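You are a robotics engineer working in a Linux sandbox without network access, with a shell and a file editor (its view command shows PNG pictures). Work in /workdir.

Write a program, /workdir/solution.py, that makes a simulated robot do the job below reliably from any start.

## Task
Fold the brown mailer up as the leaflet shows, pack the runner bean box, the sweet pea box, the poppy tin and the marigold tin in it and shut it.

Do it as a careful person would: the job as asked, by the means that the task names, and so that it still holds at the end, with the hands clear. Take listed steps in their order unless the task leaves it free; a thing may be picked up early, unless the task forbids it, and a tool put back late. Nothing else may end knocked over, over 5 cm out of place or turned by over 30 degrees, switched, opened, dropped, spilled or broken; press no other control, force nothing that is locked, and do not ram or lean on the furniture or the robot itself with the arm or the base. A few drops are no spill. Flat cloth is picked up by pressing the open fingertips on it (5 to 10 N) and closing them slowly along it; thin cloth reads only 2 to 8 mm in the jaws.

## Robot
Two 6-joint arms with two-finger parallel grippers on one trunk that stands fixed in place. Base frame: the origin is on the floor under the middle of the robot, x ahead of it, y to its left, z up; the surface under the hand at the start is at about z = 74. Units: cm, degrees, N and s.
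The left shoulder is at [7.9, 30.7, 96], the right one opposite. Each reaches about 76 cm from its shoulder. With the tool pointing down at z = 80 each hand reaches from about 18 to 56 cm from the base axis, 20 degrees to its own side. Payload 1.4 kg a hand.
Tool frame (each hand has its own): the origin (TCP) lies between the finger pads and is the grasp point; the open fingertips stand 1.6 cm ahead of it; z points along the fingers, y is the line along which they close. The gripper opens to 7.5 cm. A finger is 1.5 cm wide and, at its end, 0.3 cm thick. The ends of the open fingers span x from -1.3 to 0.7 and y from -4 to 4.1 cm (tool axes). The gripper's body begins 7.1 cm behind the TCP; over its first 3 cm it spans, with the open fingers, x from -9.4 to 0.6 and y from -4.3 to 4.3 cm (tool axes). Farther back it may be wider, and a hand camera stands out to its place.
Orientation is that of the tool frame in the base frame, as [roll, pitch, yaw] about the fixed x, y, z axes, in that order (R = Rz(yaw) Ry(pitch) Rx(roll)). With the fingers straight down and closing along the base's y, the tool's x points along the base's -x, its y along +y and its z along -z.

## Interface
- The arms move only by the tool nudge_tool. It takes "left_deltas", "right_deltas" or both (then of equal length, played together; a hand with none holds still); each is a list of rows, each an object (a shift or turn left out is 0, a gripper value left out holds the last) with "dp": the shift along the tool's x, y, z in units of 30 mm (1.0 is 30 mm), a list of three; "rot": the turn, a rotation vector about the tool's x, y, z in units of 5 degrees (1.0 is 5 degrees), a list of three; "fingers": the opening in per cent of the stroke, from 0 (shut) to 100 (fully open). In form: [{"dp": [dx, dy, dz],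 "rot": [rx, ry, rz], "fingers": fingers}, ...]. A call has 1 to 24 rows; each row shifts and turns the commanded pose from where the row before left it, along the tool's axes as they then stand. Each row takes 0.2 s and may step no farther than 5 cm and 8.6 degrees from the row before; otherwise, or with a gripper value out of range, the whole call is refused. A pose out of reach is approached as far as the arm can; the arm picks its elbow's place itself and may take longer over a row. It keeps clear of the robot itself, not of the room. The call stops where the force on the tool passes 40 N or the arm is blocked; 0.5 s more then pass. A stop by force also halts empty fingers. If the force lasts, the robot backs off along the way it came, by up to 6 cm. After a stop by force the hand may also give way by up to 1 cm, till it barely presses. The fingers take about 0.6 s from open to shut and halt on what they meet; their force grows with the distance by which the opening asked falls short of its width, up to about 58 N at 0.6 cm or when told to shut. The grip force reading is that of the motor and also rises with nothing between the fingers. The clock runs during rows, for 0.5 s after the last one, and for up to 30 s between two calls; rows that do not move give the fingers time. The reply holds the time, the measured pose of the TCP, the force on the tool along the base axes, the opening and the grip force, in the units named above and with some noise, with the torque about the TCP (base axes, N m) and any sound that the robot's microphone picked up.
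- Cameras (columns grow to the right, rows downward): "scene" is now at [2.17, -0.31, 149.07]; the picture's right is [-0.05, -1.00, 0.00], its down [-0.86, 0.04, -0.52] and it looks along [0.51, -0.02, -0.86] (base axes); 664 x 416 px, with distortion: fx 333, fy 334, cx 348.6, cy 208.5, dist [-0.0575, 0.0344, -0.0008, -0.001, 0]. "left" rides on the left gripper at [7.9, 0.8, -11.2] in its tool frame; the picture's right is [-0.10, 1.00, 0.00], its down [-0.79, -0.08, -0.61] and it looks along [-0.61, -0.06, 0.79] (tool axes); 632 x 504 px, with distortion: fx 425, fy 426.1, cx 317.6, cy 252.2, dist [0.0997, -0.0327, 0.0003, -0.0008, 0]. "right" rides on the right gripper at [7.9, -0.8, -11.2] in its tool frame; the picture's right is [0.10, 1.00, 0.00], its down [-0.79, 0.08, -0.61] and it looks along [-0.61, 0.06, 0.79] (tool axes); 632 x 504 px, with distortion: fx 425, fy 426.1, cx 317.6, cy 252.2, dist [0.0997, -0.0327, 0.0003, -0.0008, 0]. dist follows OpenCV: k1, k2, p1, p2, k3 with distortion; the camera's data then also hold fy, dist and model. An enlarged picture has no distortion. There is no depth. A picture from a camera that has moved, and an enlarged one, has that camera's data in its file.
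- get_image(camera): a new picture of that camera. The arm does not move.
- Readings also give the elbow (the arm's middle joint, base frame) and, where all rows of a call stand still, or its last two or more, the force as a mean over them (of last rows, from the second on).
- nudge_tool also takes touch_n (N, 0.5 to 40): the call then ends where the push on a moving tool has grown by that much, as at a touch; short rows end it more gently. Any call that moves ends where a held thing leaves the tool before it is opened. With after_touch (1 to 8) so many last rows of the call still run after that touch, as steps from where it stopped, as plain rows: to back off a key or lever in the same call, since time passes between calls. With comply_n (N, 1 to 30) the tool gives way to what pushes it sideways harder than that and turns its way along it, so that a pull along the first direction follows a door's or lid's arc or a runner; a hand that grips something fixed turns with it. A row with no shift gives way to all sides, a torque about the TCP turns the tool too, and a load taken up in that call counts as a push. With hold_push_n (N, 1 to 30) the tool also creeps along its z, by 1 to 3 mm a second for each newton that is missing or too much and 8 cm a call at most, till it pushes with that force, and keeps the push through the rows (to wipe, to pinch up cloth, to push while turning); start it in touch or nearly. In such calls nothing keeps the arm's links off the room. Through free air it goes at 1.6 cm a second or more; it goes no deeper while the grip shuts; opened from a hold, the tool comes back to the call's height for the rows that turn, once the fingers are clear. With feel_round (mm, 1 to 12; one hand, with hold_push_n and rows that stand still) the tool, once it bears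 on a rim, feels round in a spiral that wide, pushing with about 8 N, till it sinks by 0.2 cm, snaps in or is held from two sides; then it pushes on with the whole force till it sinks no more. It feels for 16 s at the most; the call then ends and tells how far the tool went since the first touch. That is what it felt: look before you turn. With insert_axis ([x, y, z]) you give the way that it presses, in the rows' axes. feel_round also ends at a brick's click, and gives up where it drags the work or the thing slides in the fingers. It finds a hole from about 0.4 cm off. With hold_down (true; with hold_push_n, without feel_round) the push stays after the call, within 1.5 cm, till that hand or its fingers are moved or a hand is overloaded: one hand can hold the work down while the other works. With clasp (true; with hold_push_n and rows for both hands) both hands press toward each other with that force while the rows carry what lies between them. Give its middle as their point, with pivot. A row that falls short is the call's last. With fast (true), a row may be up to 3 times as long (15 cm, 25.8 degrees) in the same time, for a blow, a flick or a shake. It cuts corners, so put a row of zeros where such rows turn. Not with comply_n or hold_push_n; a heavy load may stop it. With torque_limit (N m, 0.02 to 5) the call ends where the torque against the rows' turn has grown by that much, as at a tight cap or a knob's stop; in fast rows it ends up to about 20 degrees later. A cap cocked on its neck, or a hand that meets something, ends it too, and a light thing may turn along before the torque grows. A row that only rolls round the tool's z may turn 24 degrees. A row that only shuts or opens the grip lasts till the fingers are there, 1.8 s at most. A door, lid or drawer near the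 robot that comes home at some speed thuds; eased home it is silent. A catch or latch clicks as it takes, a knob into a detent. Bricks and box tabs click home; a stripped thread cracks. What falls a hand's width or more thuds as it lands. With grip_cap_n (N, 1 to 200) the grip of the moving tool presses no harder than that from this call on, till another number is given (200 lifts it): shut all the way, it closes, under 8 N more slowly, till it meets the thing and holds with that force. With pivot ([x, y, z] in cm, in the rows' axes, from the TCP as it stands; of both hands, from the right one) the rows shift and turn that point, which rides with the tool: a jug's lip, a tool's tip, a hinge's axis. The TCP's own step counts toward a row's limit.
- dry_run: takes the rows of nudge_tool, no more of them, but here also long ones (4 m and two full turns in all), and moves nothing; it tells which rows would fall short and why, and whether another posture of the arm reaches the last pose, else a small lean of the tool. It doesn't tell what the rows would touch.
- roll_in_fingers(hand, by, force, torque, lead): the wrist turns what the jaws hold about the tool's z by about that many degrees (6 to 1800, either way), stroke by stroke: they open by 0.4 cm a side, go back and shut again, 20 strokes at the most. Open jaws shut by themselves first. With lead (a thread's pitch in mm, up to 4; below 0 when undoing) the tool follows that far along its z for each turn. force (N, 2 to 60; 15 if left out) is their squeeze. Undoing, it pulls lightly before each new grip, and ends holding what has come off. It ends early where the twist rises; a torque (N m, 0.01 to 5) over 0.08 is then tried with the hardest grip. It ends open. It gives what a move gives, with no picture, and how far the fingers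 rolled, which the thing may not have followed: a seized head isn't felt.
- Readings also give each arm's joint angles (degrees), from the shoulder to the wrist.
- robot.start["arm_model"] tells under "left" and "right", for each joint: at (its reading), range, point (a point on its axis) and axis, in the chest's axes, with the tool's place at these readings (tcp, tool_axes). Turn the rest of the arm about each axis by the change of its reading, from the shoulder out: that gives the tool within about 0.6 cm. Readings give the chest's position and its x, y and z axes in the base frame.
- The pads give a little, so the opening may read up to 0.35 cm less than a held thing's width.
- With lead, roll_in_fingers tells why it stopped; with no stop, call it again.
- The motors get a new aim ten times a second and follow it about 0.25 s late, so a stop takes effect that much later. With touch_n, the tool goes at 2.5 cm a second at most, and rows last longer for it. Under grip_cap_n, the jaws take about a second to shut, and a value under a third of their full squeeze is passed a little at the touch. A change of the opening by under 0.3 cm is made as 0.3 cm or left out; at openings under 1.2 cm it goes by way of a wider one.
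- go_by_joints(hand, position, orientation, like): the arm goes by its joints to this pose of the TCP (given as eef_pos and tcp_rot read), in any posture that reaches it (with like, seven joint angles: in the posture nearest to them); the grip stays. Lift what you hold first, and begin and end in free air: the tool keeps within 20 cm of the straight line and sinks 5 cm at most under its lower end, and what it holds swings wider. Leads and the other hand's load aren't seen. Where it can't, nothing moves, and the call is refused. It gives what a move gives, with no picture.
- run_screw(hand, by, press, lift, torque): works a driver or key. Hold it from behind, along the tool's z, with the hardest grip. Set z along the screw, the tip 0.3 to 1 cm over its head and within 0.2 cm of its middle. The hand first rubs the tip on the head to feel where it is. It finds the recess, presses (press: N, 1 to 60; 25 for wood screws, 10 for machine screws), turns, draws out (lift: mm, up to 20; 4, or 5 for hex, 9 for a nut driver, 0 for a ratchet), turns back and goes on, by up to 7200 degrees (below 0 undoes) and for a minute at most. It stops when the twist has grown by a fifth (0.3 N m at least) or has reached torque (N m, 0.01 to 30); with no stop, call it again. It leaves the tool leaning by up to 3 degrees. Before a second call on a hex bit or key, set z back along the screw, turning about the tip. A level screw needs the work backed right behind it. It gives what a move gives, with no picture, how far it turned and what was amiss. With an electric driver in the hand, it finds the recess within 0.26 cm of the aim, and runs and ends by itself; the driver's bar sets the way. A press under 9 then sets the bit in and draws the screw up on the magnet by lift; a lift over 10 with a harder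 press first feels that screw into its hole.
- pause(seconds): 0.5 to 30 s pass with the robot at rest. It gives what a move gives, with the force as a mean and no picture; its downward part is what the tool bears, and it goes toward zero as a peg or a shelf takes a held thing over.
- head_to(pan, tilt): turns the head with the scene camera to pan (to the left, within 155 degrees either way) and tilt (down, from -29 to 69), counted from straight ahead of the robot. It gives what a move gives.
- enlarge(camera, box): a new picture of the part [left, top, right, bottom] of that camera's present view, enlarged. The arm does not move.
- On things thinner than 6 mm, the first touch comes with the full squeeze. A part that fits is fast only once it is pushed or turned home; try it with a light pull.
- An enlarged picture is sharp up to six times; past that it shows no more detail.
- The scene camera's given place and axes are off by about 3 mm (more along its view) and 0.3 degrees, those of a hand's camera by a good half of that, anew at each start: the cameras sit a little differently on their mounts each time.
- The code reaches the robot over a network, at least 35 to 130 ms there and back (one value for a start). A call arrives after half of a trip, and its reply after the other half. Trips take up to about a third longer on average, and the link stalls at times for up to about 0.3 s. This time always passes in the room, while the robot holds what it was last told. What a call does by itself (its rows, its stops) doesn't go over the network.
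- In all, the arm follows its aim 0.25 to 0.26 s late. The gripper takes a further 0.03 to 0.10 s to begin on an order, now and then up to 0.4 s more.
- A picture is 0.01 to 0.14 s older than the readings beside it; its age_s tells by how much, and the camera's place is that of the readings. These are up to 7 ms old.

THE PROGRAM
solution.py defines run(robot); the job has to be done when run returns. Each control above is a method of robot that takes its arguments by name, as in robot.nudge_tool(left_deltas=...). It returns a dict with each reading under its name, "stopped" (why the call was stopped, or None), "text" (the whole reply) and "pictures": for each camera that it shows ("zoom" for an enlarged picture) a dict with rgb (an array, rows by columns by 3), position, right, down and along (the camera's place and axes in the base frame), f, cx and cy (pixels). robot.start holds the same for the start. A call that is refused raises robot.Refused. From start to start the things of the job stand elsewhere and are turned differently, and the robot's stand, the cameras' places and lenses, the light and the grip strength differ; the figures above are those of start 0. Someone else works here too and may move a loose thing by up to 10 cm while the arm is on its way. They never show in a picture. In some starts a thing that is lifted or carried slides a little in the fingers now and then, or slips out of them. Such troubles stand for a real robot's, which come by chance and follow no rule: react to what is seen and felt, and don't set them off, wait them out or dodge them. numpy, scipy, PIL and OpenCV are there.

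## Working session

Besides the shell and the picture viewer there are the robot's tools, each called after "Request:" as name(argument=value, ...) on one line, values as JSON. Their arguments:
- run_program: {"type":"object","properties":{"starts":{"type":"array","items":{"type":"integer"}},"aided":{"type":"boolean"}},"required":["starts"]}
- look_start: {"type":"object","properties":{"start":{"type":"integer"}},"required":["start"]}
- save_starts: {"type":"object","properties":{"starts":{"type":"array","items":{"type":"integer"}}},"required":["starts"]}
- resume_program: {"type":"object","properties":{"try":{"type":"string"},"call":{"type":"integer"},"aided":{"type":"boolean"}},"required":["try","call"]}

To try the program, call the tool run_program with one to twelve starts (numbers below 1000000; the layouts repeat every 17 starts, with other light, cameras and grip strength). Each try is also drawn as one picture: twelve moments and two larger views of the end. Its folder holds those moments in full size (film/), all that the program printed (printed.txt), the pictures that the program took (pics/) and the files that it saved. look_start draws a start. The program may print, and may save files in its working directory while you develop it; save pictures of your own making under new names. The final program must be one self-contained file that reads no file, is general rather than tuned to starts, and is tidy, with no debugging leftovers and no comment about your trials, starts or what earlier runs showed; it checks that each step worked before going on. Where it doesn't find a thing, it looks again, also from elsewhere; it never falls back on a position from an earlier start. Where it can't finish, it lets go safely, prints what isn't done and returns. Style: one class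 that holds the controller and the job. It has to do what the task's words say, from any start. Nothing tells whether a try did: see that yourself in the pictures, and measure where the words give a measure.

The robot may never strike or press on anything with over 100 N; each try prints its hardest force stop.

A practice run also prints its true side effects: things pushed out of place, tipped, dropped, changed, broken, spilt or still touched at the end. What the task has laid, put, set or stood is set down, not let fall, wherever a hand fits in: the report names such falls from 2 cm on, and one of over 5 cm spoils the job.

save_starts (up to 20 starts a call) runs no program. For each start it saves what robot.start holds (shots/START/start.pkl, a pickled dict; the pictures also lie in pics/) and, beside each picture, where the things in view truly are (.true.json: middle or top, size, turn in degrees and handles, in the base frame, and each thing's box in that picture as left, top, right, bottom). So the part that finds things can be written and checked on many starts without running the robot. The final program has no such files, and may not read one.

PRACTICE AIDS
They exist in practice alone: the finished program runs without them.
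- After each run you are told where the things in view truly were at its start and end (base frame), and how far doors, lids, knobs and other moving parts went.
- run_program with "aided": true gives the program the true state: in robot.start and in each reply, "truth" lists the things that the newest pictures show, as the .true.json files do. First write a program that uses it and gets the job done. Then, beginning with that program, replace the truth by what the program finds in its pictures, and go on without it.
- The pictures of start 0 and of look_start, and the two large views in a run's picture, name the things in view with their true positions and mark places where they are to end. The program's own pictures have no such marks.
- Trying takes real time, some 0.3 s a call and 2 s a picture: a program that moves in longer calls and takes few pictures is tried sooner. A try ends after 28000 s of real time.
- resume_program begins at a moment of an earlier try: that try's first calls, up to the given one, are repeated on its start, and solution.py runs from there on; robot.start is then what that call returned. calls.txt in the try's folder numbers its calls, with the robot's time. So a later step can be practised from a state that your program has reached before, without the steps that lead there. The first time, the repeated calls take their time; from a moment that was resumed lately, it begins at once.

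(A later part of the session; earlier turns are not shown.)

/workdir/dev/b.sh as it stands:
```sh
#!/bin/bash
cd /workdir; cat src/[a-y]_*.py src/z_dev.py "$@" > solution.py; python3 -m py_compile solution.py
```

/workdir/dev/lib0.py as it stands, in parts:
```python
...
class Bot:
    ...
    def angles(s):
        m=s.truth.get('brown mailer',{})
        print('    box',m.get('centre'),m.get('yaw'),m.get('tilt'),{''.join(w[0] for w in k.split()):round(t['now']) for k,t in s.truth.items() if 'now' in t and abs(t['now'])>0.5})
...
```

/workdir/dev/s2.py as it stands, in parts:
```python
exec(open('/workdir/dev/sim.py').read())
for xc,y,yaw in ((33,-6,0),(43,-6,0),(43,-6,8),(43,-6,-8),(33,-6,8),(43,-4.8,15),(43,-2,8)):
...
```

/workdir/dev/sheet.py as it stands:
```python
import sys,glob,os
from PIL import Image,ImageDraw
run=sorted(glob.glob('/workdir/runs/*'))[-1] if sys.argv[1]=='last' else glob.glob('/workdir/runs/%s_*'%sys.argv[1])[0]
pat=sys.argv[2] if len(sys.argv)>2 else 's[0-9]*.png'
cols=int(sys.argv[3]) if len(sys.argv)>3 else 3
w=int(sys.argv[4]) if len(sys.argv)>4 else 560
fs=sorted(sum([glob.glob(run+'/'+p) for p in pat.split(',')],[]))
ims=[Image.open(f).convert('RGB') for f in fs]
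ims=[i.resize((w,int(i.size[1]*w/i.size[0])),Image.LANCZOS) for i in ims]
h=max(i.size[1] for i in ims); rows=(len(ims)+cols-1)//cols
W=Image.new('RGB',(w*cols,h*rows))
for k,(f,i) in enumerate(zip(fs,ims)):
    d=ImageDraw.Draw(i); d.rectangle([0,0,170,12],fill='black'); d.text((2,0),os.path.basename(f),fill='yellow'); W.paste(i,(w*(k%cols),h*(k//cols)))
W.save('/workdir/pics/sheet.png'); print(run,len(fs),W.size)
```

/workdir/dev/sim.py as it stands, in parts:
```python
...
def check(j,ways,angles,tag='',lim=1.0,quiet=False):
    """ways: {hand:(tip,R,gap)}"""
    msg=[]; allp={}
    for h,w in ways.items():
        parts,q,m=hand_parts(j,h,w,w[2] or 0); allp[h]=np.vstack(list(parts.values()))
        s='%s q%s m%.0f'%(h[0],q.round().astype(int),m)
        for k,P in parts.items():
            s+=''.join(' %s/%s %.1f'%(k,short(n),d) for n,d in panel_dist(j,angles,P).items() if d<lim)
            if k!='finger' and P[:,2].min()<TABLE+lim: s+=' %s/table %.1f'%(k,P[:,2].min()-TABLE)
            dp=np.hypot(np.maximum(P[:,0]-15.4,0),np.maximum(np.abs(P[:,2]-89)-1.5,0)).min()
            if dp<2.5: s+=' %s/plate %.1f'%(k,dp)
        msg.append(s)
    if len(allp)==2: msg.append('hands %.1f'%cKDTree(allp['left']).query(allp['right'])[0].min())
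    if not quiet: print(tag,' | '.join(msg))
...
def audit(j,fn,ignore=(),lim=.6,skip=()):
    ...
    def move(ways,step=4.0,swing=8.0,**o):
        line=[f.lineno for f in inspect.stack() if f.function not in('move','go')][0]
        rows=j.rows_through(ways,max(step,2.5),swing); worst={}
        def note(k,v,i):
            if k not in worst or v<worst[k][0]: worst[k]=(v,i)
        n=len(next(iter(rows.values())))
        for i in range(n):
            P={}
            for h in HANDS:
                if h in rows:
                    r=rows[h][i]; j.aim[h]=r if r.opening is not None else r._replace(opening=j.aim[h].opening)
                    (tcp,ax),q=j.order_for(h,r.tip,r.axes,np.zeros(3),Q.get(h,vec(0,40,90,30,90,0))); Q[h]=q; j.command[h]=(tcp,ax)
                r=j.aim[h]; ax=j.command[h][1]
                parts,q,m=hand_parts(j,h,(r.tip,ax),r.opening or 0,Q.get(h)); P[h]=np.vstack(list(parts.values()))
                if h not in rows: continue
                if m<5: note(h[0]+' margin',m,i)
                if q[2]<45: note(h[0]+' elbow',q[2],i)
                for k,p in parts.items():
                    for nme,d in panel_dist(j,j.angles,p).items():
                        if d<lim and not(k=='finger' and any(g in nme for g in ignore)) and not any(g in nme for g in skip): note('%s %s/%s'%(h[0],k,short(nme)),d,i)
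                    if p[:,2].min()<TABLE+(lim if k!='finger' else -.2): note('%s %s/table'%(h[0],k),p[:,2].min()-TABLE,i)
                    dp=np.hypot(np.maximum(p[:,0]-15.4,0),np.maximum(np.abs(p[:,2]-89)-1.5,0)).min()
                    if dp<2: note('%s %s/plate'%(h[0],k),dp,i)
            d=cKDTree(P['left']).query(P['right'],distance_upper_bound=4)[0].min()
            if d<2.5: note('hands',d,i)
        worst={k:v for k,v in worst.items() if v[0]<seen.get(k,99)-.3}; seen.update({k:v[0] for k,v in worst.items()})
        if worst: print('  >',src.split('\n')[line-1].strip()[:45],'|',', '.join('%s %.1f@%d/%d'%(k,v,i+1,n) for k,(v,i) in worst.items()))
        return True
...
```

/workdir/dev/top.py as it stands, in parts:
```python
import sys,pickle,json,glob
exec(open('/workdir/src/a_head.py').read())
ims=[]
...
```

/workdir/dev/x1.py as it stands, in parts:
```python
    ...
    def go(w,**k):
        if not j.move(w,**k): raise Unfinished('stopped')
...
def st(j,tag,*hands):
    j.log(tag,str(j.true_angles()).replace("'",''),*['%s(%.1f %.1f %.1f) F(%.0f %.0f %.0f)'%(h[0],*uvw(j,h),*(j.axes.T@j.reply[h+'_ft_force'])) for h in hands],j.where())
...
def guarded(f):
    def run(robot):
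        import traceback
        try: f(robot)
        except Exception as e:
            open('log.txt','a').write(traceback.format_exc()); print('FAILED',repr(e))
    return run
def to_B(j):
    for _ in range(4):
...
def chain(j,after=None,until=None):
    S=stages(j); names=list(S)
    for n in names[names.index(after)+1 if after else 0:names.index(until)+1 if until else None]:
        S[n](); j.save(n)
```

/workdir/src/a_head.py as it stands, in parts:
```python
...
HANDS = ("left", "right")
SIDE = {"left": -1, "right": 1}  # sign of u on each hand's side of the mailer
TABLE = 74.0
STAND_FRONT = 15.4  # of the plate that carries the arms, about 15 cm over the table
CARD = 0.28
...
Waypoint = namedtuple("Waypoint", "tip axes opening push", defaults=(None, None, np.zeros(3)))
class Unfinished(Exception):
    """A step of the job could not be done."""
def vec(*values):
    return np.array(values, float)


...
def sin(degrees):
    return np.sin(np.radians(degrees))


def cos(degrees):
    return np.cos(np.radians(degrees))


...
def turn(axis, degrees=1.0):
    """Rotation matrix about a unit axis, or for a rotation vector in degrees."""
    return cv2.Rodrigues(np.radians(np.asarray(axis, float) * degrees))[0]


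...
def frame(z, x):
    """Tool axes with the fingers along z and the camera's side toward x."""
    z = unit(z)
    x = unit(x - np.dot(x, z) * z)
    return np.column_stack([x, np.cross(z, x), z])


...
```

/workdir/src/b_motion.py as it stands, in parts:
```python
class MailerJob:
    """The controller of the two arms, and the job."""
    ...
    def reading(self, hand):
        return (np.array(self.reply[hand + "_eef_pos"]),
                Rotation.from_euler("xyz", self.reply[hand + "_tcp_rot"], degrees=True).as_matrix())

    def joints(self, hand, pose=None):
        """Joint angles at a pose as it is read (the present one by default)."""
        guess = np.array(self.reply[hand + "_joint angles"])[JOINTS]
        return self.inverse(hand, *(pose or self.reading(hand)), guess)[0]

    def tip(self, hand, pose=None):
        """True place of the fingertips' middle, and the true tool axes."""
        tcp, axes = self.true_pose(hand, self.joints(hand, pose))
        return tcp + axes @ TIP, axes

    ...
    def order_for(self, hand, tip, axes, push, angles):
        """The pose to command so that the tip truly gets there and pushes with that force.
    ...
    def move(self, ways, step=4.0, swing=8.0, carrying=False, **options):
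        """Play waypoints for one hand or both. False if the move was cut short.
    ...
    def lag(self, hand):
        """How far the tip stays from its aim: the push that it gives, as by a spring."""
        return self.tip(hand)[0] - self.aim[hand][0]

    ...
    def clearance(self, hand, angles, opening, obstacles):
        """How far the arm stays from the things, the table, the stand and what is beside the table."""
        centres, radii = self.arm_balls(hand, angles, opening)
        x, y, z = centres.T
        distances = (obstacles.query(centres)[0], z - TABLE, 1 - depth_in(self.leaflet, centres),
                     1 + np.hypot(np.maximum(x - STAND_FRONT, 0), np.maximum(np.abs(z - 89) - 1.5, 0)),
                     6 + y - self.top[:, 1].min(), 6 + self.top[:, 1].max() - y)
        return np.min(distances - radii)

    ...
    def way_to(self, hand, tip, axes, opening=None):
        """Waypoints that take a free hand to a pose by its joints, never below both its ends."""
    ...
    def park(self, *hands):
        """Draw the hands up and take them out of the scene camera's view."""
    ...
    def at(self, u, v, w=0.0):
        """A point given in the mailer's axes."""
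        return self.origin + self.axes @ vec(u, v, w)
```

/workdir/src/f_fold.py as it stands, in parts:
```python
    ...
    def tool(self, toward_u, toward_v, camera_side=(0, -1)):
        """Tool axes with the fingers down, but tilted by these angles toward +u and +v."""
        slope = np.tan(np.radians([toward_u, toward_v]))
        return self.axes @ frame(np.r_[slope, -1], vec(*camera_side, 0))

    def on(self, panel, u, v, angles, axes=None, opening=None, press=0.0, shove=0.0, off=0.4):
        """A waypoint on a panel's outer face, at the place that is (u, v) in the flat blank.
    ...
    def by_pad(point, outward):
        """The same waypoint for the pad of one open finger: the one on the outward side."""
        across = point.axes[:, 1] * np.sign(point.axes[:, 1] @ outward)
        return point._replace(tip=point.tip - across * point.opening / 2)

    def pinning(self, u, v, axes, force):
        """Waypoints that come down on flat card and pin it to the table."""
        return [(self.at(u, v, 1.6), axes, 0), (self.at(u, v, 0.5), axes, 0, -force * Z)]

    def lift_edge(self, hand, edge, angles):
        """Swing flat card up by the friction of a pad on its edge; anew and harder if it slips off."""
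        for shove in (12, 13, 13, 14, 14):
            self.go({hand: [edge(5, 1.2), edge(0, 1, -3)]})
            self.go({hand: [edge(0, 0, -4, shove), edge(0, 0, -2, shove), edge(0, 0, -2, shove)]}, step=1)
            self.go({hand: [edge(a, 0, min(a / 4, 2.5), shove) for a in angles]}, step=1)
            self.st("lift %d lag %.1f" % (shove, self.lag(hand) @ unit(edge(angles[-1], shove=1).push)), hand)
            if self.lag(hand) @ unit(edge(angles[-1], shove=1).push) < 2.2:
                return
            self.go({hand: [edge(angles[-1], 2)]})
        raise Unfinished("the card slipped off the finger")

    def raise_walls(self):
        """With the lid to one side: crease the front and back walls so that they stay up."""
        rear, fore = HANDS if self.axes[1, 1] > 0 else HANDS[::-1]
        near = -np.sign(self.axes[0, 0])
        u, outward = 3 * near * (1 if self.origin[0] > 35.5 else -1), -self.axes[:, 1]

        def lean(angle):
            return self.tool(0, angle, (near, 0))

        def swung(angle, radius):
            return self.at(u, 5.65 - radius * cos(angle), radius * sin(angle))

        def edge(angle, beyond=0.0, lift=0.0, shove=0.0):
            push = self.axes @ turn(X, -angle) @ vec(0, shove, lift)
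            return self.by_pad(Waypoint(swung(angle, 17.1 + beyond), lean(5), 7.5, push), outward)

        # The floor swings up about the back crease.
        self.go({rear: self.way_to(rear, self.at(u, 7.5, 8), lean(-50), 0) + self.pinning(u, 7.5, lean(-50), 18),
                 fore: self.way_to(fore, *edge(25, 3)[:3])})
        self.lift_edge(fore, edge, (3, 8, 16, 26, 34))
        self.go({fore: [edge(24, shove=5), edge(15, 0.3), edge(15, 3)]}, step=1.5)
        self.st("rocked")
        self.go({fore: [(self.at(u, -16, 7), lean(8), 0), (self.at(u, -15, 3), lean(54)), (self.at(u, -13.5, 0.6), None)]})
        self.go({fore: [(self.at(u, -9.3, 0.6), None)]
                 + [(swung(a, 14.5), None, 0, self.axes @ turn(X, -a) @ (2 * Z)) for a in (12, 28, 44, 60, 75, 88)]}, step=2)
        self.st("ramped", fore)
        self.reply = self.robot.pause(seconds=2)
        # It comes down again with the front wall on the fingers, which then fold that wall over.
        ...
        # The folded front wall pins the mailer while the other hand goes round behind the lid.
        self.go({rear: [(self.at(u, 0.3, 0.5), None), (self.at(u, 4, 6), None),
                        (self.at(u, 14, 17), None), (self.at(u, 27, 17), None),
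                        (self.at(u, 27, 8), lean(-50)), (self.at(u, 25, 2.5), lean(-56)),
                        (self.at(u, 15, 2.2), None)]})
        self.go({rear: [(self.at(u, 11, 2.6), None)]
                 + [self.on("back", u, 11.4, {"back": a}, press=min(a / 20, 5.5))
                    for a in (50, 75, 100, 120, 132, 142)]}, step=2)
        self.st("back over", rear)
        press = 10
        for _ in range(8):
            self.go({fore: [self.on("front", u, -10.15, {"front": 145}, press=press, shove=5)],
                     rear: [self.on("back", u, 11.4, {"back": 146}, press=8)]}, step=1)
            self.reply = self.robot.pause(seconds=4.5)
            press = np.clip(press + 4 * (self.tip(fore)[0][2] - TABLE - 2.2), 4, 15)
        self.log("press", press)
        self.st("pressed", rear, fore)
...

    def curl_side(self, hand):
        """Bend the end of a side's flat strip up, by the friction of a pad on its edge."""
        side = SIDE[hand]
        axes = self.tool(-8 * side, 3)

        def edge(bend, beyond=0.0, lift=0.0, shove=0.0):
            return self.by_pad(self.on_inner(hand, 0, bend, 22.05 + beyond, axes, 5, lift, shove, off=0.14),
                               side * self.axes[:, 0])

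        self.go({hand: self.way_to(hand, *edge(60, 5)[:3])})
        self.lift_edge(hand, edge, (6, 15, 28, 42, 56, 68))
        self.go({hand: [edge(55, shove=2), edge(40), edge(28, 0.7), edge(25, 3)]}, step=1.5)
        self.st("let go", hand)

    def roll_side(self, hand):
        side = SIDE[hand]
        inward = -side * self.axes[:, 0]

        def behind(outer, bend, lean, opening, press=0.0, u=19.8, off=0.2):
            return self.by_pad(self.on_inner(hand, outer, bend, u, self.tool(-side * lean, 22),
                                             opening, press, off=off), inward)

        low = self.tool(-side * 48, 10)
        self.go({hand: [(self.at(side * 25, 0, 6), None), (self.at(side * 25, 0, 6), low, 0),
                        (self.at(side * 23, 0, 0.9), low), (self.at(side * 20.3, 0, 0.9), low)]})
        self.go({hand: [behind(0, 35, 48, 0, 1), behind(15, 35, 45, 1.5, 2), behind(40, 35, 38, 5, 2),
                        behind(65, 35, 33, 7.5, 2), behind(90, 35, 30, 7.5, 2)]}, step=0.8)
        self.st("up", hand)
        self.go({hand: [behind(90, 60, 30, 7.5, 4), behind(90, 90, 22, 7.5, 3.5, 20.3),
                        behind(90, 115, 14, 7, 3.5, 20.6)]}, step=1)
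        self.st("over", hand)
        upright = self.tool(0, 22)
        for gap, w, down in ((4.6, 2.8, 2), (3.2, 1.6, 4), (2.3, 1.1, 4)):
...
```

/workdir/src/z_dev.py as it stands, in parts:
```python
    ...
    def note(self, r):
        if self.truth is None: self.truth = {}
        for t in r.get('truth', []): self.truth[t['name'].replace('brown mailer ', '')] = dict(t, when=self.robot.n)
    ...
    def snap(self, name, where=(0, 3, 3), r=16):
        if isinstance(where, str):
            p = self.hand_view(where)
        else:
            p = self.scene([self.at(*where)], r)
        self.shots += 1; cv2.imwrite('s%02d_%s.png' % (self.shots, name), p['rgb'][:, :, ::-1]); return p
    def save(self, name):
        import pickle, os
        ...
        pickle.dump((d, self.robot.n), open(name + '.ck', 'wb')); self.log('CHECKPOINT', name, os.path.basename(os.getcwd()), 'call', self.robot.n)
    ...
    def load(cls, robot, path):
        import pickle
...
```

View /workdir/pics/a.png

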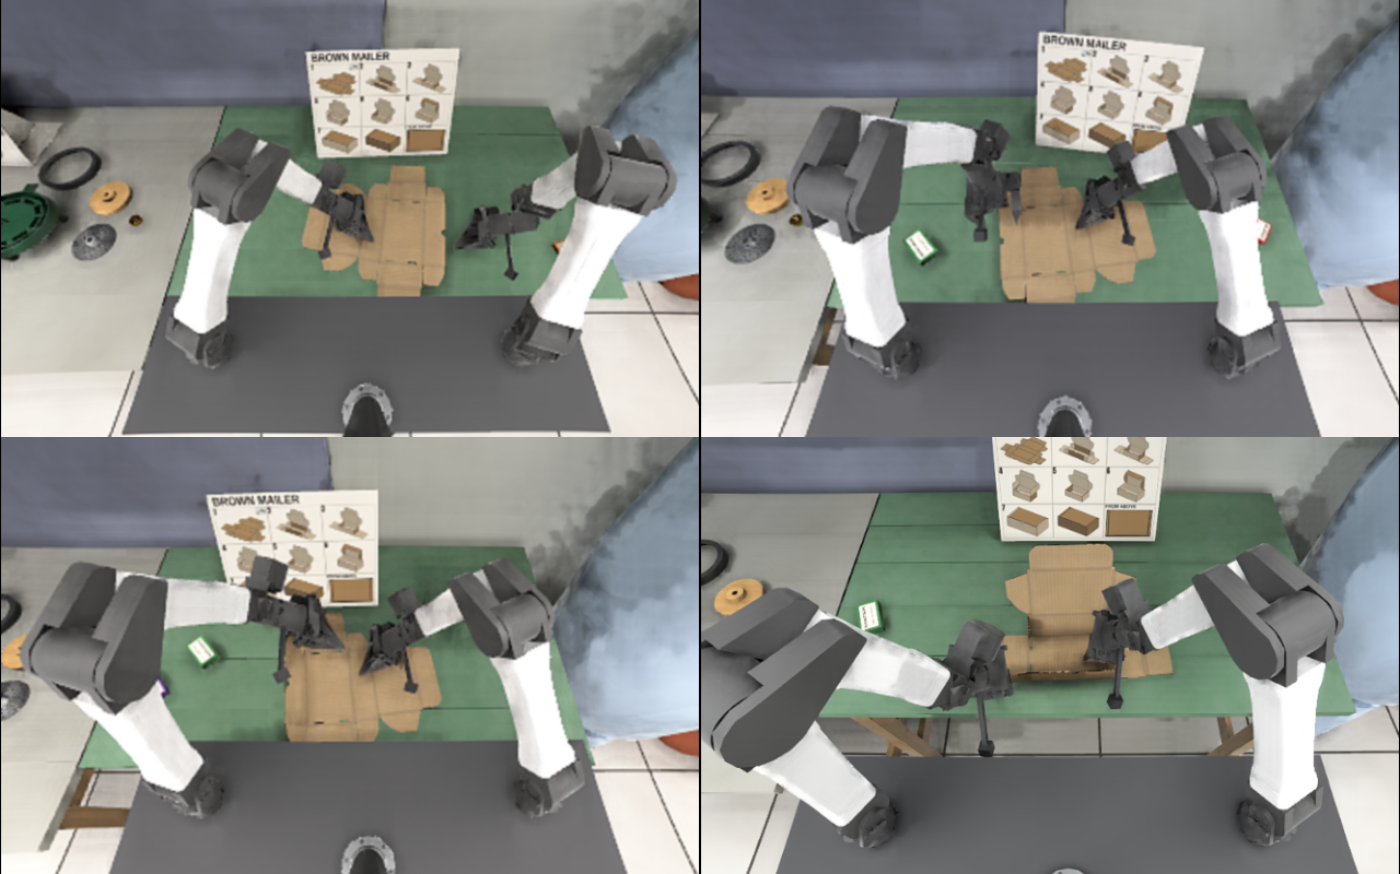

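```bash
cd /workdir && grep CHECKPOINT runs/069_start2/log.txt; cat > dev/e34.py <<'E'
@guarded
def run(robot):
    j=MailerJob.load(robot,'069_start2/A'); j.robot.n=108; j.reply=robot.start; j.note(robot.start)
    for h in HANDS: j.command[h]=j.reading(h)
    u=-3; rear,fore='left','right'
    lean=lambda a: j.tool(0,a,(-1,0))
    swung=lambda a,r: j.at(u,5.65-r*cos(a),r*sin(a))
    w=Waypoint(*j.pinning(u,7.5,lean(-50),18)[1]); j.aim[rear]=w; j.command[rear]=j.order_for(rear,w.tip,w.axes,w.push,j.joints(rear))[0]
    j.aim[fore]=Waypoint(*j.tip(fore))
    j.go({fore: [(j.at(u, -16, 7), lean(8), 0), (j.at(u, -15, 3), lean(54)), (j.at(u, -13.5, 0.6), None)]})
    for v in (-11.5,-10.5,-9.3):
        j.go({fore:[(j.at(u,v,.6),None)]},step=2); j.st('v%.1f'%v,fore)
    for a in (12,20,28,36,44,52,60):
        j.go({fore:[(swung(a,14.5),None,0,j.axes@turn(X,-a)@(2*Z))]},step=2); j.st('a%d'%a,fore)
    j.snap('rock',(0,0,3),25)
    j.go({fore:[(j.at(u,-16,12),None)]}); j.park()
    for R,p in ((frame(vec(-.55,.1,-.83),vec(-1,0,0)),vec(36,-25,80)),):
        j.move({'right':j.way_to('right',p,R)}); j.snap('stand','right')
E
dev/b.sh dev/x1.py dev/e34.py
```

```text
[54/41] CHECKPOINT cal 069_start2 call 41
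[130/93] CHECKPOINT clear 069_start2 call 93
[155/102] CHECKPOINT A 069_start2 call 102
[263/143] CHECKPOINT walls 069_start2 call 143
```

Request:
resume_program(try="069_start2", call=108, aided=true)

```text
start 2: the program ran to its end; ended at 195 s after 17 calls; force stops 0; side effects: none; picture: runs/070_start2/film.png
truly, at the start (base frame, cm): brown mailer middle [32.7, -10.1, 74.1], turned -87.0 degrees; runner bean box middle [51.4, 31.8, 75.0], turned -116.0 degrees; brown mailer inside top [33.1, -10.1, 74.3], turned -87.0 degrees; sweet pea box middle [47.2, 10.4, 74.9], turned 110.0 degrees; poppy tin middle [40.0, -43.3, 74.8], turned 119.0 degrees; marigold tin middle [48.1, -28.1, 74.8], turned 106.0 degrees; brown mailer right outer wall middle [33.4, -23.1, 74.1], turned to -0.0 degrees (shut 90.0, open 0.0); brown mailer right wall top middle [33.5, -26.3, 74.1], turned to 0.0 degrees (shut 90.0, open 0.0); brown mailer right back ear middle [41.7, -21.9, 74.1], turned to 0.0 degrees (shut 90.0, open 0.0); brown mailer right inner wall middle [33.7, -29.5, 74.1], turned to 0.0 degrees (shut 90.0, open 0.0); brown mailer right front ear middle [24.9, -22.8, 74.1], turned to -0.0 degrees (shut 90.0, open 0.0); brown mailer back wall middle [41.2, -9.7, 74.1], turned to -0.0 degrees (shut 90.0, open 0.0); brown mailer front wall middle [24.2, -10.6, 74.1], turned to 0.0 degrees (shut 90.0, open 0.0); brown mailer right lid wing middle [50.3, -20.3, 74.1], turned to 0.0 degrees (shut 90.0, open 0.0); brown mailer lid middle [49.6, -9.2, 74.1], turned to -0.0 degrees (shut 90.0, open 0.0); brown mailer left outer wall middle [32.0, 2.9, 74.1], turned to -0.0 degrees (shut 90.0, open 0.0)
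truly, at the end (base frame, cm): brown mailer middle [37.2, -10.1, 75.0], turned -7.0 degrees; runner bean box middle [40.1, 38.9, 75.0], turned -165.0 degrees; brown mailer inside top [37.2, -9.7, 75.1], turned -7.0 degrees; sweet pea box middle [54.0, 42.6, 74.9], turned -165.0 degrees; poppy tin middle [40.0, -43.3, 74.8], turned 119.0 degrees; marigold tin middle [31.7, -55.0, 74.8], turned 106.0 degrees; brown mailer front wall middle [36.2, -17.8, 77.8], turned to 32.4 degrees (shut 90.0, open 0.0); brown mailer right front ear middle [48.3, -19.3, 77.7], turned to -0.0 degrees (shut 90.0, open 0.0); brown mailer left front ear middle [24.1, -16.2, 77.7], turned to 0.0 degrees (shut 90.0, open 0.0); brown mailer right outer wall middle [50.1, -11.8, 75.1], turned to 1.2 degrees (shut 90.0, open 0.0); brown mailer left outer wall middle [24.3, -8.5, 75.1], turned to 1.2 degrees (shut 90.0, open 0.0); brown mailer right wall top middle [53.3, -12.2, 75.2], turned to 0.1 degrees (shut 90.0, open 0.0); brown mailer left wall top middle [21.1, -8.0, 75.1], turned to -1.1 degrees (shut 90.0, open 0.0); brown mailer right inner wall middle [56.4, -12.6, 75.2], turned to -0.0 degrees (shut 90.0, open 0.0); brown mailer back wall middle [38.3, -1.7, 74.2], turned to 8.8 degrees (shut 90.0, open 0.0); brown mailer left inner wall middle [17.9, -7.6, 75.1], turned to -1.1 degrees (shut 90.0, open 0.0)
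truly, parts that move: brown mailer right outer wall turns from 90 (shut) to 0 (open) degrees: -0 at the start, -0 to 1.2 on the way, 1.2 at the end; brown mailer right wall top turns from 90 (shut) to 0 (open) degrees: 0 at the start, 0 to 0.1 on the way, 0.1 at the end; brown mailer right back ear turns from 90 (shut) to 0 (open) degrees: 0 at the start, 0 to 0.1 on the way, 0.1 at the end; brown mailer right inner wall turns from 90 (shut) to 0 (open) degrees: 0 at the start, 0 to 0 on the way, -0 at the end; brown mailer right front ear turns from 90 (shut) to 0 (open) degrees: -0 at the start, -0 to 0.4 on the way, -0 at the end; brown mailer back wall turns from 90 (shut) to 0 (open) degrees: -0 at the start, -0 to 32.6 on the way, 8.8 at the end; brown mailer front wall turns from 90 (shut) to 0 (open) degrees: 0 at the start, 0 to 71 on the way, 32.4 at the end; brown mailer right lid wing turns from 90 (shut) to 0 (open) degrees: 0 at the start, 0 to 0 on the way, 0 at the end
```

```bash
cd /workdir; cut -c1-170 runs/070_start2/log.txt; python3 dev/sheet.py last 's0*.png' 2 650
```

```text
[176/110] v-11.5 {bw:6} r(-3.2 -11.6 0.6) F(2 -2 -3) box 0.2 -0.1 0.7/-0 tilt 6
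[177/111] v-10.5 {bw:6} r(-3.2 -10.5 0.7) F(1 -1 -1) box 0.2 -0.1 0.7/-0 tilt 6
[178/112] v-9.3 {bw:8} r(-3.1 -9.5 0.6) F(0 -2 0) box 0.2 -0.0 0.9/-0 tilt 8
[179/113] a12 {bw:17 low:3} r(-3.0 -8.7 3.4) F(1 -3 -1) box 0.3 0.2 1.8/-0 tilt 17
[180/114] a20 {bw:24 fw:3 low:3} r(-3.0 -8.0 5.4) F(1 -2 -2) box 0.3 0.4 2.4/-0 tilt 24
[181/115] a28 {bw:29 fw:5 lwt:-2} r(-3.0 -7.1 7.2) F(2 -1 -2) box 0.2 0.7 3.0/-0 tilt 30
[182/116] a36 {bw:32 fw:12 lwt:-3} r(-3.0 -6.3 8.4) F(2 -2 -6) box 0.3 0.8 3.2/-0 tilt 32
[183/117] a44 {bw:32 fw:17 lwt:-3} r(-2.9 -5.9 8.8) F(1 -6 -5) box 0.3 0.8 3.3/-0 tilt 33
[184/118] a52 {bw:33 fw:34 lwt:-3} r(-3.0 -5.0 9.5) F(-2 -8 -5) box 0.3 0.8 3.3/-0 tilt 33
[185/119] a60 {bw:32 fw:69 lwt:-3} r(-3.0 -2.8 11.7) F(1 -5 -1) box 0.3 0.8 3.2/-0 tilt 33
/workdir/runs/070_start2 2 (1300, 518)
```

View /workdir/pics/sheet.png

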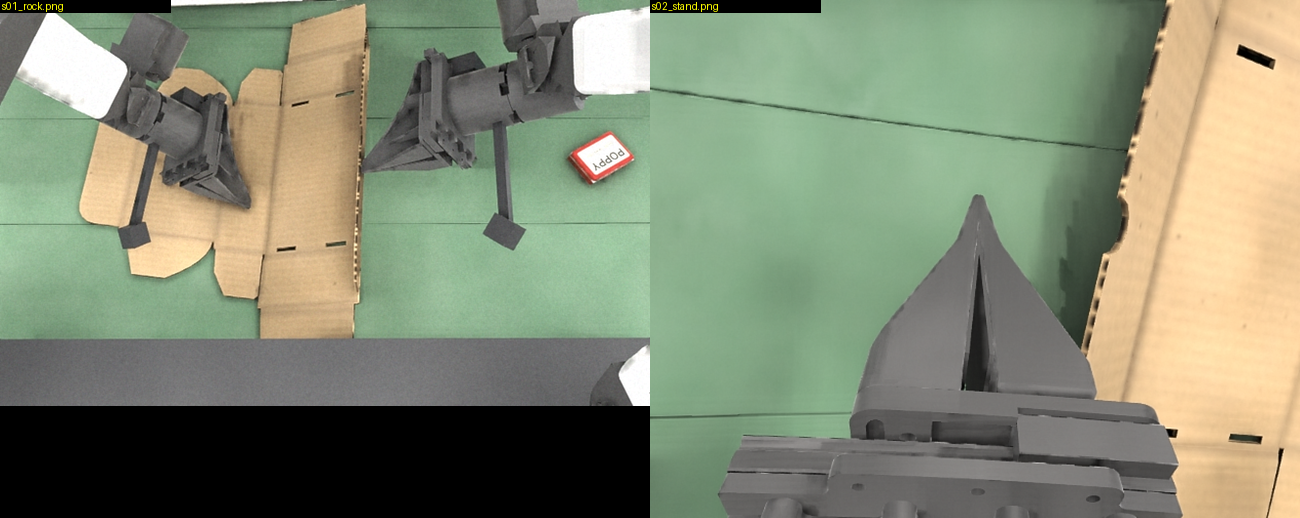

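```bash
cd /workdir
cat > dev/e34.py <<'E'
@guarded
def run(robot):
    j=MailerJob.load(robot,'069_start2/A'); j.robot.n=108; j.reply=robot.start; j.note(robot.start); self=j
    for h in HANDS: j.command[h]=j.reading(h)
    u=-3; rear,fore='left','right'
    lean=lambda a: j.tool(0,a,(-1,0))
    swung=lambda a,r: j.at(u,5.65+r*cos(a),r*sin(a))
    w=Waypoint(*j.pinning(u,7.5,lean(-50),18)[1]); j.aim[rear]=w; j.command[rear]=j.order_for(rear,w.tip,w.axes,w.push,j.joints(rear))[0]
    j.aim[fore]=Waypoint(*j.tip(fore))
    j.go({fore: [(j.at(u, -16, 7), lean(8), 0), (j.at(u, -15, 3), lean(54)), (j.at(u, -13.5, 0.6), None),(j.at(u, -9.3, 0.6), None)]})
    self.go({rear: [(self.at(u, 7.5, 0.5), None), (self.at(u, 7, 3), lean(-34)), (self.at(u, 0, 3), None)]})
    self.go({rear: [(self.at(u, 0, 0.5), None, 0, -18 * Z)]}, step=1); j.st('pinned')
    self.go({fore: [self.on("front", u, -10.15, {"front": a}, lean(54 + a / 12), press=6.5) for a in (15, 30, 50, 70, 90, 110, 125, 138)]}, step=1.5)
    self.go({fore: [self.on("front", u, -10.15, {"front": 139}, press=9, shove=5)]}); self.st("front over", fore)
    self.go({rear: [(self.at(u, 0.3, 0.5), None), (self.at(u, 4, 6), None), (self.at(u, 30, 8), None), (self.at(u, 30.5, 3), lean(-56)), (self.at(u, 29.5, 0.6), None)]})
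    j.st('ready',rear); j.save('ready')
    self.go({rear: [(self.at(u, 25.6, 0.6), None)]},step=2); j.st('under',rear)
    for a,r,l in ((10,20,58),(20,19.8,64),(30,19.5,68),(40,19,68),(50,17,68),(58,13,66),(66,9,62),(75,6,58)):
        j.go({rear:[(swung(a,r),lean(-l))]},step=2); j.st('a%d'%a,rear)
    self.go({rear: [self.on("back", u, 11.4, {"back": a}, lean(-56), press=5.5) for a in (100, 120, 132, 142)]}, step=2); j.st('over',rear)
    self.go({rear: [self.on("back", u, 11.4, {"back": a}, off=0.5) for a in (135, 110, 85, 55)] + [(self.at(u, 17, 5), lean(-50))]}, step=1.5); j.st('free')
E
dev/b.sh dev/x1.py dev/e34.py; python3 - <<'E'
import pickle,glob
for f in sorted(glob.glob('/workdir/runs/06[09]_start*/cal.ck')):
    d,n=pickle.load(open(f,'rb')); print(f.split('/')[3], d['top'][:,0].min().round(1), d['leaflet'].min(0).round(1), d['leaflet'].max(0).round(1), round(d['middle'],1))
E
grep -n "def spare_place" -A42 src/d_packs.py
```

```text
060_start1 27.0 [ 77.5 -10. ] [94.  37.5] 6.0
060_start11 32.0 [ 83. -33.] [100.   14.5] -3.8
060_start13 18.0 [57. -3.] [79.  48.5] 3.5
060_start16 22.5 [ 70. -15.] [90. 34.] 4.0
060_start6 27.0 [ 77.5 -27.5] [94.  20.5] -1.4
069_start1 27.0 [ 78. -10.] [94.  37.5] 6.0
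069_start11 32.0 [ 83. -33.] [100.   14.5] -3.8
069_start13 18.0 [57. -3.] [79. 48.] 3.5
069_start15 18.5 [ 67.5 -12.5] [84.5 36.5] 3.8
069_start2 18.5 [ 64.5 -30. ] [85. 20.] -3.8
069_start3 18.0 [ 67.5 -21. ] [84. 27.] 1.5
069_start6 27.0 [ 77.5 -27.5] [94.  20.5] -1.5
069_start9 18.5 [ 62.  -40.5] [85.  10.5] -0.9
189:    def spare_place(self, name, grasp, heading):
190-        """Where, beside the work, this grasp can lay a pack so that it is easily taken again."""
191-        pack, shoulder = self.packs[name], self.chain[grasp.hand]["point"][0]
192-        blank = self.card_points()
193-        places = []
194-        for x, aside in product(range(30, 62, 2), range(37, 52, 2)):
195-            foot = vec(x, self.middle - SIDE[grasp.hand] * aside, TABLE)
196-            others = [np.linalg.norm(foot - other.foot) - 12.5 for other in self.packs.values() if other is not pack]
197-            room = min(np.linalg.norm(blank - foot, axis=1).min() - 7, depth_in(self.top, foot) - 6, *others)
198-            if room > 0:
199-                cost = abs(x - 39) / 4 - min(aside, 43) / 2 - min(room, 1.5)
200-                places.append((cost, np.degrees(np.arctan2(*(foot - shoulder)[1::-1])), tuple(foot)))
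201-        for (_, bearing, foot), swing in product(sorted(places), (0, -30, 30, -60, 60, -90, 90)):
202-            axes = turn(Z, bearing + swing)
203-            laid = Pack(vec(*foot), axes @ turn(Z, -90 * round(heading / 90)), pack.size)
204-            point = self.holds_at(grasp, laid.foot, axes, name)
205-            if point and (pack.size[2] > 3 or self.plan_grasp(name, laid, True)):
206-                return laid, point
207-        raise Unfinished(f"there is no room for the {name}")
208-
209-    def clear_table(self):
210-        """Lay the packs beside the work, ready to be taken."""
211-        for _ in range(12):
212-            self.park()
213-            if not self.find_packs([name for name in PACKS if name not in self.packed]):
214-                raise Unfinished("not all the packs were found")
215-            waiting = [name for name in self.packs if self.in_the_way(name)]
216-            if not waiting:
217-                return
218-            plans = {name: self.plan_grasp(name, self.packs[name], False) for name in waiting}
219-            name = max(waiting, key=lambda n: (bool(plans[n]), abs(self.packs[n].foot[1])))
220-            if not plans[name]:
221-                self.rake(name)
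222-                continue
223-            grasp, heading = self.plan_grasp(name, self.packs[name], False)
224-            laid, point = self.spare_place(name, grasp, heading)
225-            self.plan_grasp(name, self.packs[name], False); self.log("stage", name, self.packs[name].foot[:2].round(), laid.foot[:2])
226-            if self.take(name, grasp, heading):
227-                hand, lift = grasp.hand, 3.2 * Z
228-                self.move({hand: [(self.aim[hand].tip + lift, None)]}, step=1.5, carrying=True)
229-                self.set_down(grasp, self.way_to(hand, point.tip + lift, point.axes) + [point])
230-                self.packs[name] = laid
231-            self.move({grasp.hand: [(None, None, 7.5)] * 2}, grip_cap_n=200)
```

Request:
resume_program(try="069_start2", call=108, aided=true)

```text
start 2: the program ran to its end; ended at 205 s after 17 calls; force stops 0; side effects: seed mailer front is still touched; picture: runs/071_start2/film.png
truly, at the start (base frame, cm): brown mailer middle [32.7, -10.1, 74.1], turned -87.0 degrees; runner bean box middle [51.4, 31.8, 75.0], turned -116.0 degrees; brown mailer inside top [33.1, -10.1, 74.3], turned -87.0 degrees; sweet pea box middle [47.2, 10.4, 74.9], turned 110.0 degrees; poppy tin middle [40.0, -43.3, 74.8], turned 119.0 degrees; marigold tin middle [48.1, -28.1, 74.8], turned 106.0 degrees; brown mailer right outer wall middle [33.4, -23.1, 74.1], turned to -0.0 degrees (shut 90.0, open 0.0); brown mailer right wall top middle [33.5, -26.3, 74.1], turned to 0.0 degrees (shut 90.0, open 0.0); brown mailer right back ear middle [41.7, -21.9, 74.1], turned to 0.0 degrees (shut 90.0, open 0.0); brown mailer right inner wall middle [33.7, -29.5, 74.1], turned to 0.0 degrees (shut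 90.0, open 0.0); brown mailer right front ear middle [24.9, -22.8, 74.1], turned to -0.0 degrees (shut 90.0, open 0.0); brown mailer back wall middle [41.2, -9.7, 74.1], turned to -0.0 degrees (shut 90.0, open 0.0); brown mailer front wall middle [24.2, -10.6, 74.1], turned to 0.0 degrees (shut 90.0, open 0.0); brown mailer right lid wing middle [50.3, -20.3, 74.1], turned to 0.0 degrees (shut 90.0, open 0.0); brown mailer lid middle [49.6, -9.2, 74.1], turned to -0.0 degrees (shut 90.0, open 0.0); brown mailer left outer wall middle [32.0, 2.9, 74.1], turned to -0.0 degrees (shut 90.0, open 0.0)
truly, at the end (base frame, cm): brown mailer middle [37.2, -10.1, 74.1], turned -7.0 degrees; runner bean box middle [40.1, 38.9, 75.0], turned -165.0 degrees; brown mailer inside top [37.3, -9.7, 74.3], turned -7.0 degrees; sweet pea box middle [54.0, 42.6, 74.9], turned -165.0 degrees; poppy tin middle [40.0, -43.3, 74.8], turned 119.0 degrees; brown mailer front wall middle [36.8, -13.6, 76.0], turned to 138.9 degrees (shut 90.0, open 0.0); brown mailer left front ear middle [24.6, -12.3, 76.2], turned to -6.1 degrees (shut 90.0, open 0.0); brown mailer lid middle [38.5, 0.0, 84.5], turned to 0.9 degrees (shut 90.0, open 0.0); brown mailer left outer wall middle [24.3, -8.5, 74.2], turned to 0.3 degrees (shut 90.0, open 0.0); brown mailer left lid wing middle [27.5, 1.4, 84.6], turned to 0.1 degrees (shut 90.0, open 0.0); brown mailer back wall middle [38.1, -3.3, 76.8], turned to 66.0 degrees (shut 90.0, open 0.0); brown mailer tuck flap middle [38.8, 3.1, 91.9], turned to 1.3 degrees (shut 90.0, open 0.0); brown mailer left wall top middle [21.1, -8.1, 74.2], turned to -0.3 degrees (shut 90.0, open 0.0); brown mailer left back ear middle [25.9, -1.8, 76.7], turned to -1.1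 degrees (shut 90.0, open 0.0); brown mailer right front ear middle [48.9, -15.3, 76.2], turned to -6.1 degrees (shut 90.0, open 0.0); brown mailer left inner wall middle [18.0, -7.7, 74.2], turned to -0.5 degrees (shut 90.0, open 0.0)
truly, parts that move: brown mailer right outer wall turns from 90 (shut) to 0 (open) degrees: -0 at the start, -0 to 1.2 on the way, 0 at the end; brown mailer right wall top turns from 90 (shut) to 0 (open) degrees: 0 at the start, 0 to 0.1 on the way, 0.1 at the end; brown mailer right back ear turns from 90 (shut) to 0 (open) degrees: 0 at the start, -2.4 to 0.1 on the way, -2.4 at the end; brown mailer right inner wall turns from 90 (shut) to 0 (open) degrees: 0 at the start, 0 to 0 on the way, 0 at the end; brown mailer right front ear turns from 90 (shut) to 0 (open) degrees: -0 at the start, -6.3 to -0 on the way, -6.1 at the end; brown mailer back wall turns from 90 (shut) to 0 (open) degrees: -0 at the start, -0 to 137.7 on the way, 66 at the end; brown mailer front wall turns from 90 (shut) to 0 (open) degrees: 0 at the start, 0 to 138.9 on the way, 138.9 at the end; brown mailer right lid wing turns from 90 (shut) to 0 (open) degrees: 0 at the start, 0 to 0 on the way, 0 at the end
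```

```bash
cd /workdir && cut -c1-150 runs/071_start2/log.txt
```

```text
[180/111] pinned {bw:7 fw:17} box 0.2 -0.0 0.1/-0
[185/113] front over {rfe:-4 bw:7 fw:137 lfe:-4} r(-3.0 -3.1 2.6) F(-1 -2 10) box 0.2 -0.0 0.1/-0
[190/114] ready {rfe:-5 bw:7 fw:138 lfe:-5} l(-3.1 29.7 0.8) F(1 1 2) box 0.2 -0.0 0.1/-0
[190/114] CHECKPOINT ready 071_start2 call 114
[191/115] under {rfe:-5 bw:7 fw:138 lfe:-5} l(-3.3 25.6 0.5) F(1 2 -0) box 0.2 -0.0 0.1/-0
[192/116] a10 {rfe:-5 bw:12 fw:138 lfe:-5} l(-3.2 25.4 3.1) F(2 1 -3) box 0.2 -0.0 0.1/-0
[193/117] a20 {rfe:-5 bw:17 fw:138 l:4 lfe:-5} l(-3.2 24.5 6.3) F(1 -1 -1) box 0.2 -0.0 0.1/-0
[194/118] a30 {rfe:-5 bw:23 fw:138 l:8 lfe:-5 tf:2} l(-3.1 22.9 9.2) F(3 4 -3) box 0.2 -0.0 0.2/-0
[195/119] a40 {rfe:-5 bw:29 fw:139 l:10 lfe:-5 tf:2} l(-3.1 20.7 11.6) F(3 2 -2) box 0.2 -0.0 0.3/-0 tilt 1
[196/120] a50 {rfe:-6 bw:39 fw:139 l:11 lfe:-6} l(-3.0 17.1 12.6) F(2 4 -1) box 0.2 -0.0 0.2/-0 tilt 1
[198/121] a58 {rfe:-6 bw:51 fw:139 l:10 lfe:-6} l(-3.0 13.0 11.1) F(0 2 -2) box 0.2 -0.0 0.2/-0 tilt 1
[199/122] a66 {rfe:-6 bw:60 fw:139 l:6 lfe:-6} l(-3.0 10.0 8.0) F(2 3 -0) box 0.2 -0.0 0.2/-0
[200/123] a75 {rfe:-6 bw:67 fw:139 lfe:-6} l(-3.0 8.2 5.4) F(0 4 -0) box 0.2 -0.0 0.1/-0
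[202/124] over {rbe:-2 rfe:-6 bw:138 fw:139 lfe:-6 lbe:-3} l(-3.1 1.6 4.1) F(2 5 4) box 0.2 -0.0 0.1/-0
[205/125] free {rbe:-2 rfe:-6 bw:66 fw:139 lfe:-6} box 0.2 -0.0 0.1/-0
```

```bash
cd /workdir && python3 - <<'E'
p='src/f_fold.py'; s=open(p).read()
a=s.index("    def lift_edge"); b=s.index("    def raise_walls")
s=s[:a]+'''    def lift_edge(self, hand, edge, angles, shove):
        """Swing flat card up by the friction of a pad on its edge; anew and harder if it slips off."""
        for shove in shove + np.arange(4):
            self.go({hand: [edge(5, 1.2), edge(0, 1, -3)]})
            self.go({hand: [edge(0, 0, -4, shove), edge(0, 0, -2, shove), edge(0, 0, -2, shove)]}, step=1)
            self.go({hand: [edge(a, 0, min(a / 4, shove / 5), shove) for a in angles]}, step=1)
            give = self.tip(hand, self.command[hand])[0] - self.aim[hand].tip
            part = self.lag(hand) @ give / (give @ give)
            self.st("lift %d lag %.2f of %.1f" % (shove, part, np.linalg.norm(give)), hand)
            if part < 0.55:
                return self.go({hand: [edge(0.7 * angles[-1], shove=0.4 * shove), edge(0.45 * angles[-1], 0.3),
                                       edge(0.45 * angles[-1], 3)]}, step=1.5)
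            self.go({hand: [edge(angles[-1], 2)]})
        raise Unfinished("the card slipped off the finger")

'''+s[b:]
a=s.index("        def swung(angle, radius)"); b=s.index("        self.go({fore: [self.on(\"front\", u, -10.15, {\"front\": a}, lean(54 + a / 12), press=6.5)")
s=s[:a]+'''        def swung(angle, radius):
            return self.at(u, 5.65 + radius * cos(angle), radius * sin(angle))

        def edge(angle, beyond=0.0, lift=0.0, shove=0.0):
            push = self.axes @ turn(X, -angle) @ vec(0, shove, lift)
            return self.by_pad(Waypoint(swung(180 - angle, 17.1 + beyond), lean(5), 7.5, push), outward)

        # A little fold in the back crease leaves both ends of the blank off the table.
        self.go({rear: self.way_to(rear, self.at(u, 7.5, 8), lean(-50), 0) + self.pinning(u, 7.5, lean(-50), 18),
                 fore: self.way_to(fore, *edge(25, 3)[:3])})
        self.lift_edge(fore, edge, (3, 8, 16, 26, 35), 12)
        self.st("rocked")
        # The shut fingers slide under the front wall and fold it over.
        self.go({fore: [(self.at(u, -16, 7), lean(8), 0), (self.at(u, -15, 3), lean(54)), (self.at(u, -13.5, 0.6), None)]})
        self.go({fore: [(self.at(u, -9.3, 0.6), None)]}, step=2)
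        self.go({rear: [(self.at(u, 7.5, 0.5), None), (self.at(u, 7, 3), lean(-34)), (self.at(u, 0, 3), None)]})
        self.go({rear: [(self.at(u, 0, 0.5), None, 0, -18 * Z)]}, step=1)
'''+s[b:]
a=s.index("        self.go({rear: [(self.at(u, 0.3, 0.5), None)"); b=s.index('        self.st("back over"')
s=s[:a]+'''        self.go({rear: [(self.at(u, 0.3, 0.5), None), (self.at(u, 4, 6), None), (self.at(u, 30, 8), None),
                        (self.at(u, 30.5, 3), lean(-56)), (self.at(u, 29.5, 0.6), None)]})
        self.go({rear: [(self.at(u, 25.6, 0.6), None)]
                 + [(swung(a, radius), lean(-tilt)) for a, radius, tilt in (
                     (10, 20, 58), (20, 19.8, 64), (30, 19.5, 68), (40, 18.5, 68), (50, 16, 68),
                     (58, 12.5, 66), (66, 9, 62), (75, 6, 58))]
                 + [self.on("back", u, 11.4, {"back": a}, lean(-56), press=5.5) for a in (100, 120, 132, 142)]}, step=2)
'''+s[b:]
a=s.index("    def curl_side"); b=s.index("    def roll_side")
s=s[:a]+'''    def curl_side(self, hand):
        """Bend a side's flat strip up a little, so that its end stays off the table."""
        side = SIDE[hand]

        def edge(angle, beyond=0.0, lift=0.0, shove=0.0):
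            point = self.on(f"{hand} inner", side * (22.1 + beyond), 0, {f"{hand} outer": angle},
                            self.tool(-7 * side, 3), 5, lift, shove, off=0.14)
            return self.by_pad(point, side * self.axes[:, 0])

        self.go({hand: self.way_to(hand, *edge(25, 4)[:3])})
        self.lift_edge(hand, edge, (3, 8, 16, 26, 34, 42), 7)
        self.st("let go", hand)

'''+s[b:]
s=s.replace("(self.at(side * 23, 0, 0.9), low), (self.at(side * 20.3, 0, 0.9), low)]})","(self.at(side * 24, 0, 0.7), low)]})\n        self.go({hand: [(self.at(side * 20.1, 0, 0.7), low)]}, step=2)")
open(p,'w').write(s)
p='src/b_motion.py'; s=open(p).read()
s=s.replace("np.maximum(np.abs(z - 89) - 1.5, 0))","np.maximum(np.abs(z - 85) - 5.5, 0))").replace("1 + np.hypot(np.maximum(x - STAND","np.hypot(np.maximum(x - STAND")
open(p,'w').write(s)
p='src/a_head.py'; s=open(p).read()
s=s.replace("# of the plate that carries the arms, about 15 cm over the table","# of the block that carries the arms, 6 to 16 cm over the table")
open(p,'w').write(s)
p='dev/sim.py'; s=open(p).read()
s=s.replace("-89)-1.5","-85)-5.5").replace("3:59,","3:67.5,").replace("if dp<2:","if dp<3:")
open(p,'w').write(s)
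p='dev/x1.py'; s=open(p).read()
s=s.replace("print('FAILED',repr(e))\n","print('FAILED',repr(e))\n        cv2.imwrite('end.png',robot.enlarge(camera='scene',box=[170,60,520,330])['pictures']['zoom']['rgb'][:,:,::-1]); robot.head_to(pan=150,tilt=-25)\n")
open(p,'w').write(s)
E
grep -n "def reach" -A22 src/d_packs.py; grep -n "def in_the_way" -A8 src/d_packs.py; grep CHECKPOINT runs/069_start15/log.txt runs/069_start3/log.txt | tr '\n' ';' | sed 's/runs[^ ]*//g'
cat > dev/e34.py <<'E'
@guarded
def run(robot): chain(MailerJob.load(robot,'069_start15/ears'),'ears','side2')
E
dev/b.sh dev/x1.py dev/e34.py
```

```text
82:    def reach(self, hand, tip, axes, guess=None, opening=0, elbow=45, holding=None):
83-        """Joint angles if the hand gets there with ease, clear of the stand and the things."""
84-        hull = tip + hand_hull(opening) @ axes.T
85-        wrist, ends = tip + axes @ (-4.2, 0, -18.2), self.top[:, 1]
86-        if not ends.min() + 5 < wrist[1] < ends.max() - 5:
87-            return None
88-        if (hull[12:, 2].min() < TABLE + 1 or depth_in(self.leaflet, hull).max() > -2
89-                or np.any((hull[:, 0] < STAND_FRONT + 3) & (hull[:, 2] < 94))):
90-            return None
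91-        if self.off_packs(hull, holding) < 0.8:
92-            return None
93-        angles, margin = self.inverse(hand, tip - axes @ TIP, axes, guess)
94-        bend = angles[3] - self.errors[hand][3]
95-        return angles if margin > 7 and angles[2] > elbow and bend < WRIST_BEND else None
96-
97-    def holds_at(self, grasp, foot, heading, name):
98-        """The waypoint at which a grasp holds a pack that lies there; None if out of reach."""
99-        point = Waypoint(foot + heading @ grasp.tip, heading @ grasp.axes)
100-        free = all(self.reach(grasp.hand, tip, point.axes, None, 7.5, 35, name) is not None
101-                   for tip in (point.tip, hover(point)))
102-        return point if free else None
103-
104-    def plan_grasp(self, name, pack, for_packing):
185:    def in_the_way(self, name):
186-        pack = self.packs[name]
187-        return abs(pack.foot[1] - self.middle) < (22 if self.angles else 36) or not self.plan_grasp(name, pack, True)
188-
189-    def spare_place(self, name, grasp, heading):
190-        """Where, beside the work, this grasp can lay a pack so that it is easily taken again."""
191-        pack, shoulder = self.packs[name], self.chain[grasp.hand]["point"][0]
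192-        blank = self.card_points()
193-        places = []
 CHECKPOINT cal 069_start15 call 41; CHECKPOINT clear 069_start15 call 84; CHECKPOINT A 069_start15 call 93; CHECKPOINT walls 069_start15 call 134; CHECKPOINT B 069_start15 call 156; CHECKPOINT ears 069_start15 call 193; CHECKPOINT side1 069_start15 call 255; CHECKPOINT cal 069_start3 call 41; CHECKPOINT clear 069_start3 call 141; CHECKPOINT A 069_start3 call 149; CHECKPOINT walls 069_start3 call 190; CHECKPOINT B 069_start3 call 212; CHECKPOINT ears 069_start3 call 248; CHECKPOINT side1 069_start3 call 314; CHECKPOINT side2 069_start3 call 370;
```

```bash
cd /workdir && sed -i 's/(22 if self.angles else 36)/(22 if self.angles else 39)/; s/range(37, 52, 2)/range(41, 52, 2)/' src/d_packs.py && dev/b.sh dev/x1.py dev/e34.py
```

```text
(no output)
```

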